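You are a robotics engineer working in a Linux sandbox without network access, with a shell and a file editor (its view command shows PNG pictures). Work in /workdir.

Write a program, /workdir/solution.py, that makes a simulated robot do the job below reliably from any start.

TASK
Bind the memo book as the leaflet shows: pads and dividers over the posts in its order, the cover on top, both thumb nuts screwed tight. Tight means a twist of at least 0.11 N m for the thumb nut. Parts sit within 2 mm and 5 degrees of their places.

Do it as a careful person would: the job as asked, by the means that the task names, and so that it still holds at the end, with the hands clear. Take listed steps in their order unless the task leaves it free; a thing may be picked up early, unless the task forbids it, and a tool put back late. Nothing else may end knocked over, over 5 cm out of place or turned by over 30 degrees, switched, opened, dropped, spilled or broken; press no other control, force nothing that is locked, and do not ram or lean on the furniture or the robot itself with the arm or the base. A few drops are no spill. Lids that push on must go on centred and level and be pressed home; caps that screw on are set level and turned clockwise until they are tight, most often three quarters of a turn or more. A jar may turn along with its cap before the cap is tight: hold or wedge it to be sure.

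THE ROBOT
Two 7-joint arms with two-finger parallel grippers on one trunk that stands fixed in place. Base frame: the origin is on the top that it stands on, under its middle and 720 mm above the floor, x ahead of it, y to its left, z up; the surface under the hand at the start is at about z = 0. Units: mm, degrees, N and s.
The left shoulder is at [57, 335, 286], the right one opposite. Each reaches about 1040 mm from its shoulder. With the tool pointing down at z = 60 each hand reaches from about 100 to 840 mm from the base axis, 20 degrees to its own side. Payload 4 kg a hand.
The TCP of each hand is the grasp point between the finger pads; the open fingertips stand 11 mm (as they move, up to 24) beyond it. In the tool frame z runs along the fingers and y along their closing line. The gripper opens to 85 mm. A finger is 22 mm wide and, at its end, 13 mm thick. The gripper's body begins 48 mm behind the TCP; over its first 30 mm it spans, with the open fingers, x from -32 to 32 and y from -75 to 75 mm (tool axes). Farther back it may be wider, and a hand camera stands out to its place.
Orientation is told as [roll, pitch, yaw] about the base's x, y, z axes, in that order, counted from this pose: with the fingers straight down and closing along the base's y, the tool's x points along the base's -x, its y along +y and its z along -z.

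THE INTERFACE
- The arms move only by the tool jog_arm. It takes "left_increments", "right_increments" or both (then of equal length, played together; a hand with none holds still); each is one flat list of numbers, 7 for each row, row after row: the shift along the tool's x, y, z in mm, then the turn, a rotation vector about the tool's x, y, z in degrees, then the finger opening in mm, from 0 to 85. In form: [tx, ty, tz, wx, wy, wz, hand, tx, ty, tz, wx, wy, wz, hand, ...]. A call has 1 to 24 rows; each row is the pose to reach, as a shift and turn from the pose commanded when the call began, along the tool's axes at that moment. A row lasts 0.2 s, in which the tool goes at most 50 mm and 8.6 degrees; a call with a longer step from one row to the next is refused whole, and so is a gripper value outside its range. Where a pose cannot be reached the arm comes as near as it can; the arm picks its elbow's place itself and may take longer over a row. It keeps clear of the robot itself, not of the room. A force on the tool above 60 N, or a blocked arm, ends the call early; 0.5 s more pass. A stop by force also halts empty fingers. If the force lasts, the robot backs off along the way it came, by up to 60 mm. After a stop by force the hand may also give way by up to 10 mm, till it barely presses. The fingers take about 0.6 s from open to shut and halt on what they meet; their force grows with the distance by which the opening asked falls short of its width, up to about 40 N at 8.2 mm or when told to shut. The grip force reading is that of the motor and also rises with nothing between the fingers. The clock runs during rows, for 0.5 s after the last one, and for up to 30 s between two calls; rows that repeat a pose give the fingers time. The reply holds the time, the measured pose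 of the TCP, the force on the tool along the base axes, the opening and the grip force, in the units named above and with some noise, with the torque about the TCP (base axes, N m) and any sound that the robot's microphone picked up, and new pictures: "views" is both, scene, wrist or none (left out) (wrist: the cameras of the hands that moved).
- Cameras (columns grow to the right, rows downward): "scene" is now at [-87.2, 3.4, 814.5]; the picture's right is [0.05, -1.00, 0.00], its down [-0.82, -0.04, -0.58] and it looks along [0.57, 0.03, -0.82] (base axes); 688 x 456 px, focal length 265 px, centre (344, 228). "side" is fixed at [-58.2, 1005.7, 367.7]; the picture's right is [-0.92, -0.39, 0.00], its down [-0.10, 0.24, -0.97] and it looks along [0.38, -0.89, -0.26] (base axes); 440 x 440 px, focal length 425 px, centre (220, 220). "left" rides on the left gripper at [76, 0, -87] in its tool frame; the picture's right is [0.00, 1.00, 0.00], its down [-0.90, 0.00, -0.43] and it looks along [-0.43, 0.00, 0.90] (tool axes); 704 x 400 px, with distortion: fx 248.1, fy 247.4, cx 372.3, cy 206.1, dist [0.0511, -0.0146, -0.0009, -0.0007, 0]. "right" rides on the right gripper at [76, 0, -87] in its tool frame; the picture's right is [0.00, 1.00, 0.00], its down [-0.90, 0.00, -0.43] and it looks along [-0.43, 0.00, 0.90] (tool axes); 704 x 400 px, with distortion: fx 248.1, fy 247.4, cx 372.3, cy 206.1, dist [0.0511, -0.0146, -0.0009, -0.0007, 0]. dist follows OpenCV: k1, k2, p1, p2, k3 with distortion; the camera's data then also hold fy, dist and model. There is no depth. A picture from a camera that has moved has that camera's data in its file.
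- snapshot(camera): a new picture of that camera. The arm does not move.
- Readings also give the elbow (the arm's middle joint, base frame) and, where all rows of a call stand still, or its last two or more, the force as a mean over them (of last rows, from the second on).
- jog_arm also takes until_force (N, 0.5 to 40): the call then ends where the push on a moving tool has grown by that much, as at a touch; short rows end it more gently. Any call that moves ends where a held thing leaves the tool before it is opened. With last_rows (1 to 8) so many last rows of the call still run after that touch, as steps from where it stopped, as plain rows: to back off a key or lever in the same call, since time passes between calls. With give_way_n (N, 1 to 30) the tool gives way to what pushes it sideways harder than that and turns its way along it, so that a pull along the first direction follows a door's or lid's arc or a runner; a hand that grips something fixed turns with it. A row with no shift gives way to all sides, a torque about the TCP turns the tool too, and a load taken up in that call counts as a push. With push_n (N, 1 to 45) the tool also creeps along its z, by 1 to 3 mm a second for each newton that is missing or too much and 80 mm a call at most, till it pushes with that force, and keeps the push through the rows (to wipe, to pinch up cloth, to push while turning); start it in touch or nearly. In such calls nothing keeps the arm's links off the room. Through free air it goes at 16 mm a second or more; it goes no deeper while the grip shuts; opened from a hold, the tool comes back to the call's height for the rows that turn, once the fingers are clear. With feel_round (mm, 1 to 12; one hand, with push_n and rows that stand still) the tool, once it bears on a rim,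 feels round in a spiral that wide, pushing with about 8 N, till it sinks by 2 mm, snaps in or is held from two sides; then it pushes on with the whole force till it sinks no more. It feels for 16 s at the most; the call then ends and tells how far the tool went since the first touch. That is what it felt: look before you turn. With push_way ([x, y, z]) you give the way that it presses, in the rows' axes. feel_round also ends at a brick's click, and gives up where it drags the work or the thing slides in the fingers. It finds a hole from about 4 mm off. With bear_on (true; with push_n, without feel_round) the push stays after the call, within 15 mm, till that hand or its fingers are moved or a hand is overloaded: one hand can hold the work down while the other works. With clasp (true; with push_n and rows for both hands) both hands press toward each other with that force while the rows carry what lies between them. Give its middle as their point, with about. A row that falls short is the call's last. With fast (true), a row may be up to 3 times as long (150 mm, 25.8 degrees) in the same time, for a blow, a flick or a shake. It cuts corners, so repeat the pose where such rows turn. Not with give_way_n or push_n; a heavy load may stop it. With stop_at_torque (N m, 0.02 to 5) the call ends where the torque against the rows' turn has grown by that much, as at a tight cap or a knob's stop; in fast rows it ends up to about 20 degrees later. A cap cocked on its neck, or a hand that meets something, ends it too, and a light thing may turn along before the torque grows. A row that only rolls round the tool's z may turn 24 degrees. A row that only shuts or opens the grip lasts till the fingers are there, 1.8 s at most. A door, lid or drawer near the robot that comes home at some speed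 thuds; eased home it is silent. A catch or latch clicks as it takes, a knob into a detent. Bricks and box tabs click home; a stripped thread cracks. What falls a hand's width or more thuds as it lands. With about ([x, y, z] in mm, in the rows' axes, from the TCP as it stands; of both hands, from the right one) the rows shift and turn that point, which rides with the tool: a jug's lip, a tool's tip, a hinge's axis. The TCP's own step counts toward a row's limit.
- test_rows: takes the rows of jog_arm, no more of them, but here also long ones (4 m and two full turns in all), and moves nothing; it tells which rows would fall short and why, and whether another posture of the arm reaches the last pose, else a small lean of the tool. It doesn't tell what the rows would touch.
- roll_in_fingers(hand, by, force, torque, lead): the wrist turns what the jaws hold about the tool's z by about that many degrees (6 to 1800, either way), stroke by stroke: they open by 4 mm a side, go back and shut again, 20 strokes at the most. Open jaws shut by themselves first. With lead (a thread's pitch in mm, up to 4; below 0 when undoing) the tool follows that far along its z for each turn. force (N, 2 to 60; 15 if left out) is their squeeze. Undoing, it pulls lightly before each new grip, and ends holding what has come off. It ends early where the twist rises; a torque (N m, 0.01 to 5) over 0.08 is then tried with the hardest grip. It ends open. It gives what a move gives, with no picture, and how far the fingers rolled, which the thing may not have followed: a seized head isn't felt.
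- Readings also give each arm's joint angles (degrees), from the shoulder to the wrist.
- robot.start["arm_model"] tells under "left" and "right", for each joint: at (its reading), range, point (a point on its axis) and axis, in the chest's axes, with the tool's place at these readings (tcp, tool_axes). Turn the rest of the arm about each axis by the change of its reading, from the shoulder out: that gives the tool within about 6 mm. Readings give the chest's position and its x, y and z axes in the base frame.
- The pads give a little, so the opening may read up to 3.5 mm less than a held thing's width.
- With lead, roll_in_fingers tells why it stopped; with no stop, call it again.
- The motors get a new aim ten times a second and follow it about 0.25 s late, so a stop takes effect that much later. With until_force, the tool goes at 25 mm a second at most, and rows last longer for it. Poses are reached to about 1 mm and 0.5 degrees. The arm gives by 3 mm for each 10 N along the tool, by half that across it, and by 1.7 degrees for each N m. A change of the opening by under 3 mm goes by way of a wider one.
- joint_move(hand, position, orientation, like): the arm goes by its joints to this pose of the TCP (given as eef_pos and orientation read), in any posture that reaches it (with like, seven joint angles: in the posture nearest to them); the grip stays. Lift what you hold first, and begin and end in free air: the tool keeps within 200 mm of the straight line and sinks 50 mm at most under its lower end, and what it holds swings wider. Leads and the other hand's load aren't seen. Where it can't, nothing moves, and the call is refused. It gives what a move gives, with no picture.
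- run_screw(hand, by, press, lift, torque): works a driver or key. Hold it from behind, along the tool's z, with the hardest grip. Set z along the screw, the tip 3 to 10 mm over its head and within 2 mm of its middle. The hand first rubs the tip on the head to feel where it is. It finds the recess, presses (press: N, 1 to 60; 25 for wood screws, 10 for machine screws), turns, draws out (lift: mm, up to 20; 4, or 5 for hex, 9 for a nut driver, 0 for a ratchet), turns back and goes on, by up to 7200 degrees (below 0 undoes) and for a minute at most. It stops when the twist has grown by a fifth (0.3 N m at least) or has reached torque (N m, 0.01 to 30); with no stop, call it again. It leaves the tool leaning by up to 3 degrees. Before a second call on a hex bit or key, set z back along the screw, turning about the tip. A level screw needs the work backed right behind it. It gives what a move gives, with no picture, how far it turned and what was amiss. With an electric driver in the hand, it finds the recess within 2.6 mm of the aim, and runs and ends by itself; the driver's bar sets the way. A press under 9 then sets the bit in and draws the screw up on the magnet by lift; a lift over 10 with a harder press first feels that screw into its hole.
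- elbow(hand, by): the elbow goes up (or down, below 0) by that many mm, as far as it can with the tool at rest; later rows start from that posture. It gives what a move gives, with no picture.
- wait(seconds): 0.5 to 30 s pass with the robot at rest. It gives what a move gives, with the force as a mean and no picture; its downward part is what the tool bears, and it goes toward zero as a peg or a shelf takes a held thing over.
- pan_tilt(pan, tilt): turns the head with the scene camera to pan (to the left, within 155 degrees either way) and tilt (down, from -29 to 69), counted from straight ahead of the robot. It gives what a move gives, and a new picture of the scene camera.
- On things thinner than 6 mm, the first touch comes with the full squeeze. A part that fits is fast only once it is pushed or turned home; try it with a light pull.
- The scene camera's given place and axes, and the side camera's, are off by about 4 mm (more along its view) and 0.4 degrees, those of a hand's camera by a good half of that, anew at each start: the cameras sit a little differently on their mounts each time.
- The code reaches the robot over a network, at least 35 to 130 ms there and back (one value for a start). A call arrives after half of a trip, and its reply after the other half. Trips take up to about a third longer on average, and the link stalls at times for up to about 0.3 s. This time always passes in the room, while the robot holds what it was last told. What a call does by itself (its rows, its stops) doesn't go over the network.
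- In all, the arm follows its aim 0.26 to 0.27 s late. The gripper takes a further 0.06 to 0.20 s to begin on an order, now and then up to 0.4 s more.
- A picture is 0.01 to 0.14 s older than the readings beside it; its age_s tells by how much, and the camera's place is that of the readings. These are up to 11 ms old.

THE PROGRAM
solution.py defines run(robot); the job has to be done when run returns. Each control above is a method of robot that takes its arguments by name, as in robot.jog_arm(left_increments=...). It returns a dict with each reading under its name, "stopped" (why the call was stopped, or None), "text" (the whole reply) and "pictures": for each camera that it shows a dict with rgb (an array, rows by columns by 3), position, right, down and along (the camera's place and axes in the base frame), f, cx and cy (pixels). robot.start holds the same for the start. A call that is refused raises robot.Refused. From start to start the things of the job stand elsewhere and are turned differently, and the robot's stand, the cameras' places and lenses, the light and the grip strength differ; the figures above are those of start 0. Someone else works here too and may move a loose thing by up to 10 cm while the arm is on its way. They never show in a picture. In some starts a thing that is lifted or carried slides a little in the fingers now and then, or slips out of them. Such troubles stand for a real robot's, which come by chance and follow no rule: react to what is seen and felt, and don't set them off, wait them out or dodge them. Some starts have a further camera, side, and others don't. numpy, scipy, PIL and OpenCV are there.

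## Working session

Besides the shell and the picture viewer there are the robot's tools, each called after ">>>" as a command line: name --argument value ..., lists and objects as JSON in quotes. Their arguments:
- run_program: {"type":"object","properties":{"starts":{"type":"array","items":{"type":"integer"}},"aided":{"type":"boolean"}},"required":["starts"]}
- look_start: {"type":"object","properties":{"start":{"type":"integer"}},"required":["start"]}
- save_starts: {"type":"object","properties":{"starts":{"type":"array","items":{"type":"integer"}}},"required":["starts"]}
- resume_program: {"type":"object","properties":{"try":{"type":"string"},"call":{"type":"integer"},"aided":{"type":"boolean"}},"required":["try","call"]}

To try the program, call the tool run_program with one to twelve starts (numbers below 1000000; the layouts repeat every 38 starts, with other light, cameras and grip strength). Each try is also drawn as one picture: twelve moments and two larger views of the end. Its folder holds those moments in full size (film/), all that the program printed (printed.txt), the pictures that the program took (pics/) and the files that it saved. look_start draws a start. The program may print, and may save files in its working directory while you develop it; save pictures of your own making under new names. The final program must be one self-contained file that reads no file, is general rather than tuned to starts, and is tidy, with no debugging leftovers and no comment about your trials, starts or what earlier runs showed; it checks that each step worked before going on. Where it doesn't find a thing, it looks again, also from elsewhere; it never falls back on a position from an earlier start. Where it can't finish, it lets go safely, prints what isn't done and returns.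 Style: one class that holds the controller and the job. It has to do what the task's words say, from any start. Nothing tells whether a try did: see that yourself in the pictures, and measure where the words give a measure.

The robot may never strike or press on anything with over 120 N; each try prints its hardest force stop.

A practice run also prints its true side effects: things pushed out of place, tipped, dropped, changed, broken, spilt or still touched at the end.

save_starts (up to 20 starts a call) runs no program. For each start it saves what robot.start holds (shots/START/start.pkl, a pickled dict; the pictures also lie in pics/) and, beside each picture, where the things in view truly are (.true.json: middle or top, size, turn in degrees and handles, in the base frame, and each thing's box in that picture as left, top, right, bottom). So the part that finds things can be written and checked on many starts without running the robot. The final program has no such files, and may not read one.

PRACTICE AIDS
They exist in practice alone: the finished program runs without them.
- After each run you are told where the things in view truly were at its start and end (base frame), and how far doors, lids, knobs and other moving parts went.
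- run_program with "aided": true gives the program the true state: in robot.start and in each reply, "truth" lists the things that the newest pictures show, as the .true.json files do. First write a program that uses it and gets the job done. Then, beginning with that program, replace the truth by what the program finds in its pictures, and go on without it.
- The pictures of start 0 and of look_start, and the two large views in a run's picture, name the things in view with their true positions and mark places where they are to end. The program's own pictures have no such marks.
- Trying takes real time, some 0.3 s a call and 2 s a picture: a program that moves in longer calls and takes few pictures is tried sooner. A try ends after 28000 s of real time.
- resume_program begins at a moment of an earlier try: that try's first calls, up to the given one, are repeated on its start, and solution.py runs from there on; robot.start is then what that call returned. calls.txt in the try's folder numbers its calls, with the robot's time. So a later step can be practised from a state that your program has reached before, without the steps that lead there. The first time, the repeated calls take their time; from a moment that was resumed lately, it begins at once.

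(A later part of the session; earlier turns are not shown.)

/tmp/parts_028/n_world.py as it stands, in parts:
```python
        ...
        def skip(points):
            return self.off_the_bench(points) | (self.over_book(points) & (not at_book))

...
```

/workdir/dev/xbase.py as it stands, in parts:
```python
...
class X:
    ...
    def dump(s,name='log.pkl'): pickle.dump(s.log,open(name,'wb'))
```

```bash
cd /workdir; cp -r dev/parts dev/parts_before_wrap; for n in 120 125 130; do cat dev/parts/*.py | awk -v n=$n 'length>n' | wc -l; done; cat > dev/wrap.py <<'E'
"""Wraps long lines of the parts at bracket level; checks that the AST stays the same."""
import glob, io, tokenize, ast, sys
LIM=120
def tokens_by_line(src):
    stack=[]; out={}
    prev=None
    for t in tokenize.generate_tokens(io.StringIO(src).readline):
        if t.type==tokenize.OP and t.string in ')]}': stack.pop()
        out.setdefault(t.start[0],[]).append((t,prev,list(stack)))
        if t.type==tokenize.OP and t.string in '([{': stack.append(t)
        prev=t
    return out
def wrap_once(src,skip):
    lines=src.split('\n'); tl=tokens_by_line(src)
    for i,l in enumerate(lines):
        if len(l)<=LIM or l in skip: continue
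        best=None; toks=tl.get(i+1,[]); ind=len(l)-len(l.lstrip()); infor={}
        for k,(t,prev,stack) in enumerate(toks):
            if k==0 or t.type in (tokenize.NEWLINE,tokenize.NL,tokenize.COMMENT): continue
            s=t.string; d=len(stack)
            if s=='for' and t.type==tokenize.NAME: infor[d]=True
            if s=='in': infor[d]=False
            if s=='for' and t.type==tokenize.NAME: pen=0
            elif s=='if' and t.type==tokenize.NAME: pen=3
            elif s=='else': pen=3.5
            elif s=='or': pen=2
            elif s=='and': pen=2.5
            elif prev.string==',' and not infor.get(d) and s not in ')]}': pen=2
            elif s in('+','-') and t.start[1]-prev.end[1]==1 and l[t.end[1]]==' ': pen=6
            elif s in('*','@','&','|') and t.start[1]-prev.end[1]==1 and l[t.end[1]]==' ': pen=8
            elif prev.string in '([{' and prev.string and s not in ')]}': pen=13
            else: continue
            head=l[:t.start[1]].rstrip()
            if not stack:
                if l.rstrip().endswith(':'): col=ind+8
                else: col=ind+4 if not lines[i-1].endswith('\\') else ind
                head+=' \\'; pen+=9
            elif prev is stack[-1]: col=ind+(8 if l.rstrip().endswith(':') else 4)
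            elif stack[-1].end[1]==len(lines[stack[-1].end[0]-1]): col=ind
            else: col=stack[-1].end[1]
            tail=' '*col+l[t.start[1]:]
            if len(head)>LIM or col>=t.start[1]: continue
            cost=pen+6*d+(25+(len(tail)-LIM)/4 if len(tail)>LIM else 0)+(LIM-len(head))/40+max(0,col-50)/6+(6 if len(tail.strip())<12 else 0)
            if best is None or cost<best[0]: best=(cost,head,tail)
        if best is None: skip.add(l); print('CANNOT',l); continue
        lines[i:i+1]=best[1:]
        return '\n'.join(lines),True
    return src,False
files=sorted(glob.glob('/workdir/dev/parts/*.py'))
SEP='#@@@\n'
src=SEP.join(open(f).read() for f in files); old=ast.dump(ast.parse(src)); skip=set(); more=True
while more: src,more=wrap_once(src,skip)
assert ast.dump(ast.parse(src))==old
for f,s in zip(files,src.split(SEP)): open(f,'w').write(s)
E
python dev/wrap.py; diff -r -U0 dev/parts_before_wrap dev/parts | grep '^+' | cut -c2- | head -330
```

```text
125
72
48
CANNOT     """Spheres (x, y, z, radius in the tool frame) that cover the fingers, then the hand with its cameras and the wrist."""
CANNOT     """A sheet's fit; where glare spoils its colour, its rim and holes alone may show that it lies where it is expected."""
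CANNOT     """How well a level wooden board fits near a pose, and where; its ends are often hidden, so it is tried along its length."""
CANNOT     """The tools as grasps, each drawn back as far as the ground needs it; their fingertips may bear lightly on the table."""
CANNOT     """How the tool is turned to lay a held thing down; a sheet that is held by its faces leans, so as to lie face up."""
CANNOT         """A near and a high pose by which a hand comes to a low one or leaves it, and the least gap to the room on that way.
CANNOT         The way runs along the fingers or in the given direction where it can, and else away from the window sill and the cards.
CANNOT         """Whether a way keeps the joints off their limits, and the hand and the links off the room and the other arm."""
CANNOT         """Brings an arm that has twisted itself on its ways back to the posture with the elbow up, under its parking place."""
CANNOT         """How near an arm comes to its limits and to the room at a pose, with its elbow up; infinite where it is too near."""
CANNOT         """The strain with which a hand brings a thing to its place in the book as it holds it; infinite where it cannot."""
CANNOT         """What to do next: take the wanted thing, put another aside for its sake, or shove it to where it can be taken."""
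CANNOT         """Checks in a last picture that a thing lies where it did, and refines its pose; a steep sheet is seen edge on."""
CANNOT         """Brings a hand above the first of some grasps that it can get to, from afar or from nearby; returns that grasp."""
CANNOT         """Yields tool poses that set the held thing on a bare part of the table, first those from which it is easily bound."""
CANNOT         """Checks that a sheet lies flat on the stack with both posts through it, and presses it home if it hangs high."""
CANNOT         """Stands the held nut on the cover to learn how deep it sits in the fingers; a picture only tells its direction."""
++ dev/parts/a_head.py	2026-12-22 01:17:47.090412416 +0000
           "teal": (147, 12, 0.13, 1.4, -9, 9), "crimson": (-42, 11, 0.3, 1.6, -9, 9),
           "cover": (-36, 18, 0.15, 1.6, -9, 9),
++ dev/parts/b_geom.py	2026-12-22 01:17:47.094627594 +0000
    rise = np.degrees(np.arcsin(wrist[2] / reach)
                      + np.arccos((upper ** 2 + reach ** 2 - fore ** 2) / (2 * upper * reach)))
++ dev/parts/d_fit.py	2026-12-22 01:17:47.095495381 +0000
            white = np.maximum(ramp(view.light, 0.1, 0.28),
                               ramp(view.light, 0.08, 0.17) * ramp(view.image.max(-1), 200, 228))
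        places = centre + outward * half + np.outer(np.linspace(-1, 1, int(size[1 - axis] / spacing))
                                                    * (half[1 - axis] - 3), along)
        parts.append(edge_rows(centre + circle(24) * radius + UP * z, normals(faces[index]), normals(faces[index + 1]),
                               SILHOUETTE))
        parts = [parts[0][(parts[0][:, 6] < 0.5) | (np.abs(parts[0][:, 1] - TAB_PLACE[name]) > 10)],
                 tab[tab[:, 6] > -0.5]]
        weights *= np.choose(kind.astype(int)[:, None], [
            fitting, *np.maximum(fitting, [0.35 * (1 - outside), 1 + 0 * inside, 0.5 * (1 - outside)])])
        step = np.linalg.solve(trusted @ jacobian + np.diag(stiffness),
                               trusted @ (shares @ offsets / total) - stiffness * gone)
    moved = [project(edges.view, apply(pose, edges.points), camera)
             for pose, camera in zip(poses, cameras or [None] * 6)]
                                         slopes_of(edges, [pose] * 6, list(camera_pose(edges.view) @ NUDGES))])
                              for edges in found])
        step = settle(found, jacobian, np.r_[leeway, 2, 2, 4, 0.2, 0.2, 0.2],
                      np.r_[step_between(start, pose), step_between(stated, mount)])
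++ dev/parts/e_find.py	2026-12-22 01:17:47.095910820 +0000
        found.append(SimpleNamespace(pose=frame(plan.points[cell], turn(UP * yaws[which[cell]])),
                                     fill=float(best[cell])))
    return grid(np.linspace(-1, 1, 15) * (length / 2 - inset), np.linspace(-1, 1, 7) * (width / 2 - inset),
                [height / 2])
    score = (0.75 * edges.rim + 0.25 * edges.marks) * ramp(face.sum() / (len(face) + 3), 0.1,
                                                           0.6) * ramp(edges.in_view, 0.05, 0.5)
    label = contrast(views, pose, grid((-24, -12, 12, 24), (-1, -16), top),
                     grid((-45, -35, 35, 45), (0, -10, -20), top), cover)
        ways = ((0, -3, 0, 0), (0, 6, 0, 0), (0, 0, 25, 0), (0, 0, -25, 0), (0, -11, 0, 0), (0, 0, 0, 11),
                (0, 0, 0, -11))
            for width in (22, 44)
            for guess in rectangles_on(plan, (118, width), np.arange(0, 180, 6), 5 if name in PADS else 2, 0.12)]
            votes[index] += weight * (strength
                                      * np.exp(-(wrap(heading(tints.T) - hue) / spread) ** 2)).sum() / len(points)
    return any(same_place(fit.pose, pose)
               and (kind == material or {material, kind} in ({"pad", "orange"}, {"pad", "cover"}))
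        if any(material_of(other) == material
               for other in set(names) - {sheet.name for sheet in known}) and radius < 300:
            sure = [seen.fits[material]
                    for seen in sightings if material in seen.fits and seen.fits[material].score > 0.84]
            if fit.score < (0.6 if stands_steeply(fit.pose)
                            else 0.4) or not -8 < fit.pose[2, 3] < max(centre[2], 15) + 30 or skip(fit.pose[:3, 3]):
                sightings.append(SimpleNamespace(fits={material: fit}, votes=colour_votes(near, fit, above),
                                                 views=views))
            fits = {kind: SimpleNamespace(**{**vars(fit), "score": fit.score * (0.55 if framed else 1)})
                    for kind, fit in sheet.fits.items()}
        pose = fit_outline(views, outline, guess @ frame((x * size[0] / 16, 0, 0)), (15, 10, 0, 0, 0, 5),
                           (14, 7, 4, 2.5), "wood", cover)
    guesses = [shifted(guess.pose, -UP * size[2] / 2)
               for guess in rectangles_on(plan, size, np.arange(-30, 31, 3) + yaw, count, 0.25, size[0] * 0.7)]
    pose = fit_outline(views, NUT_OUTLINE, pose, (8, 8, 0.3, 0, 0, 0) if standing else (0.3, 8, 8, 20, 0, 0), reaches,
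                       "brass", cover)
    return SimpleNamespace(name="nut", pose=pose, standing=standing,
                           score=support(views, NUT_OUTLINE, pose, "brass", cover).rim)
            nut = max((fit_nut(near, start, cover) for start in starts),
                      key=lambda fit: fit.score + 0.05 * fit.standing)
            nut.pose, nut.score, nut.views = right_way_round(near, nut.pose,
                                                             cover), nut.score * ramp(guess.fill, 0.05, 0.3), views
    parts = [((x * 63, 0, -2), (4, 68, 12))
             for x in (-1, 1)] + [((x * 46.5, y * 32, -2), (37, 4, 12)) for x in (-1, 1) for y in (-1, 1)] \
            inside = seen_values(near or [view], apply(pose, face_points("cover", 8)),
                                 lambda seen: likeness(seen, "crimson"))
            beside = seen_values([view], apply(pose, grid((-110, 0, 110), (-55, 55), [0])),
                                 lambda seen: np.linalg.norm(seen.tint, axis=-1))
++ dev/parts/f_leaflet.py	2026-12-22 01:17:47.096348248 +0000
        pixels = project(view,
                         np.einsum("nij,kj->nki", poses[:, :3, :3], points.reshape(-1, 3)) + poses[:, None, :3, 3])
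    part = leaflet_points(range(1, 8), [(0.5 + u, 0.42 + 0.28 * u + v) for u in np.linspace(-0.14, 0.14, 5)
                                        for v in (-0.03, 0, 0.03)])
++ dev/parts/g_grasp.py	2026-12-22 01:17:47.096920062 +0000
    return min(box_distance(corners_of(one), solid).min() for one, other in ((first, second), (second, first))
               for solid in boxes_of(other))
        ground.heights[margin] = cv2.dilate(ground.heights[0],
                                            cv2.getStructuringElement(cv2.MORPH_ELLIPSE, (size, size)))
        points = apply(upper.pose, grid(np.linspace(-1, 1, 40) * (length / 2 - 2),
                                        np.linspace(-1, 1, 20) * (width / 2 - 2), [height / 2]))
    rise_x, rise_y, height = linprog(UP, -(points + UP), -height_at(ground, apply(level, points)),
                                     bounds=(None, None)).x
                        *(grid((-x, 0, x), [half + y], [tip - z])
                          for x, y, z in ((11, 13, 7), (13, 18, 28), (20, 26, 40)))])
    return [SimpleNamespace(tool=tools[i] @ frame((0, 0, depth[i])), cost=costs[i], width=width, opening=opening,
                            bite=bite[i])
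    for roll, pitch in itertools.product(sorted(
            {0, -2.5, 2.5, -5, 5, *np.round(upright_roll * np.array([0.25, 0.5, 0.75, 1]))}), range(-30, 31, 10)):
    tools = np.array([sheet.pose @ frame((x, upper * width / 2, 0), turn([90 * upper, 0, 0]))
                      @ frame((0, 0, 15 - fingertip(height)))
        tools = np.array([tool_pose(middle, yaw, pitch) @ frame((x, 0, 3.5 - fingertip(width)))
                          for yaw, pitch, x in ways])
        grasps += weigh_grasps(ground, tools, np.abs(ways[:, 1:]) @ [1 / 14, 1 / 10] + dearer + extra, width,
                               width + play, 11.0, 11.0)
        tool = shifted(tool, UP * rotation[2, 2]
                       * finger_room(ground, np.array([shifted(tool, shift) for shift in shifts]), [0], 2, 0.5).min())
            shifts, highest = np.outer(range(count + 2),
                                       step), min(apply(each, spot)[2] for each in poses[:count + 1]) - 1.3
            pushes.append(
                SimpleNamespace(tools=pushing_tools(apply(pose, spot) * [1, 1, 0], facing, shifts, ground, highest),
        poses = [fit_outline([view], NUT_OUTLINE, view.tool @ slip @ inverse(view.tool) @ guess, leeway, (8, 4, 2.5),
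                             "brass") for slip in slips]
    slips = [guess @ frame((x, 0, 0), turn([0, pitch, 0]))
             for x, pitch in itertools.product((0, -9, 9, -18, 18), (0, -10, 10))]
    return max((near, fit_sheet([view], name, slips, leeway=(10, 1, 5, 8, 10, 1), reaches=(16, 8, 4, 2.5))),
               key=lambda fit: fit.score)
++ dev/parts/m_motion.py	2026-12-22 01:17:47.097219678 +0000
        self.mounts = {hand: inverse(self.pose(hand)) @ self.stated_camera(self.state["pictures"][hand])
                       for hand in HANDS}
        lens = np.array([[picture["f"], 0, picture["cx"]],
                         [0, picture.get("fy", picture["f"]), picture["cy"]], [0, 0, 1]])
        poses = line(start, near, 4.5) + line(near, target,
                                              1.3) if np.linalg.norm(way) > slow + 2 else line(start, target, 1.3)
        return [mast, box(self.bench @ frame((550, 0, 400)), (200, 3000, 1600)),
                box(self.bench @ frame((0, -720, 400)), (3000, 200, 1600)),
        return [*self.tall_things(), *beads, box(frame((0, 0, 25)), (86, 86, 50)),
                box(frame((0, 0, 85)), (144, 60, 60)),
        at_first, \
            at_worst = (min(clearance([STILL], np.vstack([each[:LINK_SPHERES] for each in part]), self.tall_things()),
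                    + self.crossing(hand, first, last, spin,
                                    via) + (line(last, goal) if last[2, 3] > goal[2, 3] else [])
        return np.vstack([spheres, *((*apply(held.grip, [x, 0, 0]), 30)
                                     for x in ((0,) if held.name == "nut" else (-40, 0, 45)))])
            self.move(hand, shifted(here, unit(inward) * np.clip(np.linalg.norm(inward) - 450, 0, 120)
                                    + UP * max(0.0, 170 - here[2, 3])), 20)
            self.call("joint_move", hand=hand, position=goal[:3, 3].tolist(), orientation=[0.0, 0.0, parking.yaw],
                      like=parking.joints.tolist())
        shares = np.array([ramp(gap, 14, 6), ramp(joint_room(arm, joints), 10, 3), ramp(abs(joints[6]), 155, 167),
                           ramp(joints[3], 55, 24)])
        swing = wrap(yaw_and_lean(self.pose(hand))[0]
                     - heading(self.pose(hand)[:3, 3] - self.arms[hand].shoulder) - 180)
        if any(self.travel(hand, tool_pose(parking.place, parking.yaw + option), 130)
               for option in (np.clip(swing, -120, 120), 0)):
        ranked = sorted((abs(wrap(turned)) / 2.5 + extra + more, yaw + turned, pitch, far)
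                        for turned in range(0, 360, 30)
                        for pitch, extra in ((0, 0), (15, 20), (-18, 25), (30, 80))
                        for far, more in ((1, 0), (1.3, 35), (1.7, 110)))
++ dev/parts/n_world.py	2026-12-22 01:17:47.098431060 +0000
        tabs = [box(self.book @ frame((65.5, TAB_PLACE[name], top / 2 - BOOK_FACE)), (13, 18, top))
                for name in self.bound if name in DIVIDERS]
        return jig_boxes(self.book) + (posts + self.book_boxes()
                                       if book else []) + [solid for thing in things for solid in boxes_of(thing)]
        found = find_nuts(views, centre * [1, 1, 0], radius, cover,
                          lambda points: self.off_the_bench(points) | self.over_book(points), levels)
            found += find_nuts(views, top, 80, cover, lambda points: ~self.over_book(points, 140, 78),
                               lambda foot: [top[2]])
            if np.abs(place - centre)[:2].max() < radius - 20 \
                    and len(seen_values(views, place[None], lambda view: view.light, cover)):
        kept = [nut
                for nut in self.nuts if nut.score > 0.35 and all(pose_gap(nut.pose, new.pose)[0] > 18 for new in found)]
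        return [view for (x, y), yaw in spots
                for view in self.look_at(hand, apply(self.bench, [x, y * side, 0]), 360, (0,), yaw)]
        return len(self.sheets) + len(self.bound) == len(SHEET_SIZE) \
            and len(self.nuts) + len(self.started) == len(HOLES)
            views = self.look_with_either(place * [1, 1, 0], 290, (70, -70),
                                          yaw_and_lean(self.pose(self.active))[0] + turned)
            return max(self.nuts, key=lambda nut: (nut.pose[2, 2] > 0.7, nut.views is self.close_views, nut.score),
                       default=None)
        posts = posts[[not any(np.linalg.norm(point[:2] - HOLES[post]) < 9 for post in self.started)
                       for point in posts]]
++ dev/parts/o_pick.py	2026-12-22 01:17:47.098758489 +0000
        if not within_reach(self.arms[hand],
                            low) or abs(inverse(grip)[0, 3]) > 40 + 4 * slack or tilt_of(low[:3, 2]) > 24 + 2 * slack \
        if strain == np.inf or not within_reach(self.arms[hand], shifted(tool, UP * 110)) \
                or clearance([tool], HAND_BODY, [TABLE, *solids]) < 5:
                grasp = SimpleNamespace(**{**vars(plan), "hand": hand, "tool": plan.tool @ flip,
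                                           "grip": flip @ plan.grip})
                grasp.cost += abs(wrap(yaw_and_lean(grasp.tool)[0] - yaw)) / 400 \
                    + abs(level_pitch(grasp.grip) - setting_pitch(grasp.grip)) / 5
                grasp.cost += self.strain_of_descent(hand, grasp.tool, grasp.opening,
                                                     solids) if grasp.cost < limit else 0
                cost = push.cost + extra + 2.5 * sum(same_grasp(tool, miss)
                                                     for miss in self.misses) + 0.3 * (hand != self.active)
                    cost += max(self.strain_of_descent(hand, pose @ flip, 0, solids)
                                for pose in (tool, shifted(tool, push.shift)))
                    option = SimpleNamespace(hand=hand, tool=tool @ flip, shift=push.shift,
                                             result=push.result, cost=cost)
            above = [other for other in self.loose_things() if other is not thing and thing.name != "nut"
                     and lies_on(other, thing)]
        move = SimpleNamespace(thing=thing, for_book=thing is wanted,
                               grasps=self.grasps(thing, thing is wanted), push=None)
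                    move, cost = SimpleNamespace(thing=other, for_book=False, grasps=aside,
                                                 push=None), max(aside[0].cost, then[0].cost)
            if move.thing.views is self.close_views and (move.thing.score > 0.7 and (move.grasps or move.push)
                                                         or again > 1):
            refined = right_way_round([view, *thing.views],
                                      fit_nut([view, *thing.views], fresh.pose, cover, (2.5,)).pose, cover)
            refined = fit_outline([view, *thing.views], SHEET_OUTLINES[thing.name], fresh.pose,
                                  (3, 3, 4, 4, 4, 3), (4, 2.5),
        if self.travel(push.hand, self.way_up(push.tool, 0).high, opening=85,
                       look=True) and self.still_there(sheet, self.view(push.hand)):
            if self.travel(grasp.hand, high, opening=85,
                           look=True) if anew else self.travel(grasp.hand, high, height=0):
            self.held = SimpleNamespace(hand=hand, name=thing.name, thing=thing, width=self.width(hand),
                                        grip=shifted(grip, [0, -grip[1, 3], 0]))
                 if plan.opening > plan.width + 12 and plan.cost < 2.4 and abs(plan.tool[0, 3]) < 10
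                 and abs(plan.tool[2, 1]) < 0.01]
        plans = {(round(level_pitch(plan.grip)), round(heading(plan.tool[:3, 0]) / 90)): plan
                 for plan in sorted(plans, key=lambda plan: -plan.cost)}
        grips = [(plan.cost + self.strain_at_book(hand, name, flip @ plan.grip, plan.width, at_book), hand,
                  plan.tool @ flip)
            options += [(np.linalg.norm(spot - here[:3, 3]) + 0.5 * np.linalg.norm(spot - self.bench[:3, 3])
                         + abs(turned), turned, tuple(spot))
                if max(self.strain(held.hand, tool, held.width + 11),
                       self.strain(held.hand, shifted(tool, UP * 60), held.width)) < 2.5 and (
                        allowed is None or any(cost + self.strain(hand, lying @ grip) < allowed
                                               for cost, hand, grip in grips if cost < allowed)):
++ dev/parts/p_job.py	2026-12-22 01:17:47.099087207 +0000
        return self.strain_at_book(held.hand, held.name, held.grip, held.width, self.ground_at_book(),
                                   slack=1.5) < np.inf
        return self.over_book(self.last_places[held.name], 200,
                              140) and self.lies_bound(held.hand, held.name, slipped=True)
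            tool = tool_pose(place + UP * (expected + 11 * abs(np.sin(np.radians(pitch)))), yaw + turned,
                             pitch) @ frame((0, 0, -fingertip(0)))
            fit = fit_sheet([view], name, [shifted(home, UP * z) for z in (0, 6, 14)], (), (2, 2, 5, 4, 4, 2),
                            (9, 5, 2.5, 2.5))
            seen = self.feel_height(hand, (0, HOLES[0, 1] - 4), top,
                                    10) < top + 2 and self.seen_on_posts(hand, name, slipped)
        return shifted(tool,
                       apply(self.book, [*spot, bottom - BOOK_FACE + NUT_HEIGHT / 2]) - (tool @ self.held.grip)[:3, 3])
                    took = any(self.align(hand, tool_pose(tool[:3, 3], yaw_and_lean(self.pose(hand))[0]))
                               and self.roll(hand, 720)
        left = [title(name)
                for name in SHEET_SIZE if name not in self.bound] + ["thumb nut"] * (len(HOLES) - len(self.tight))
```

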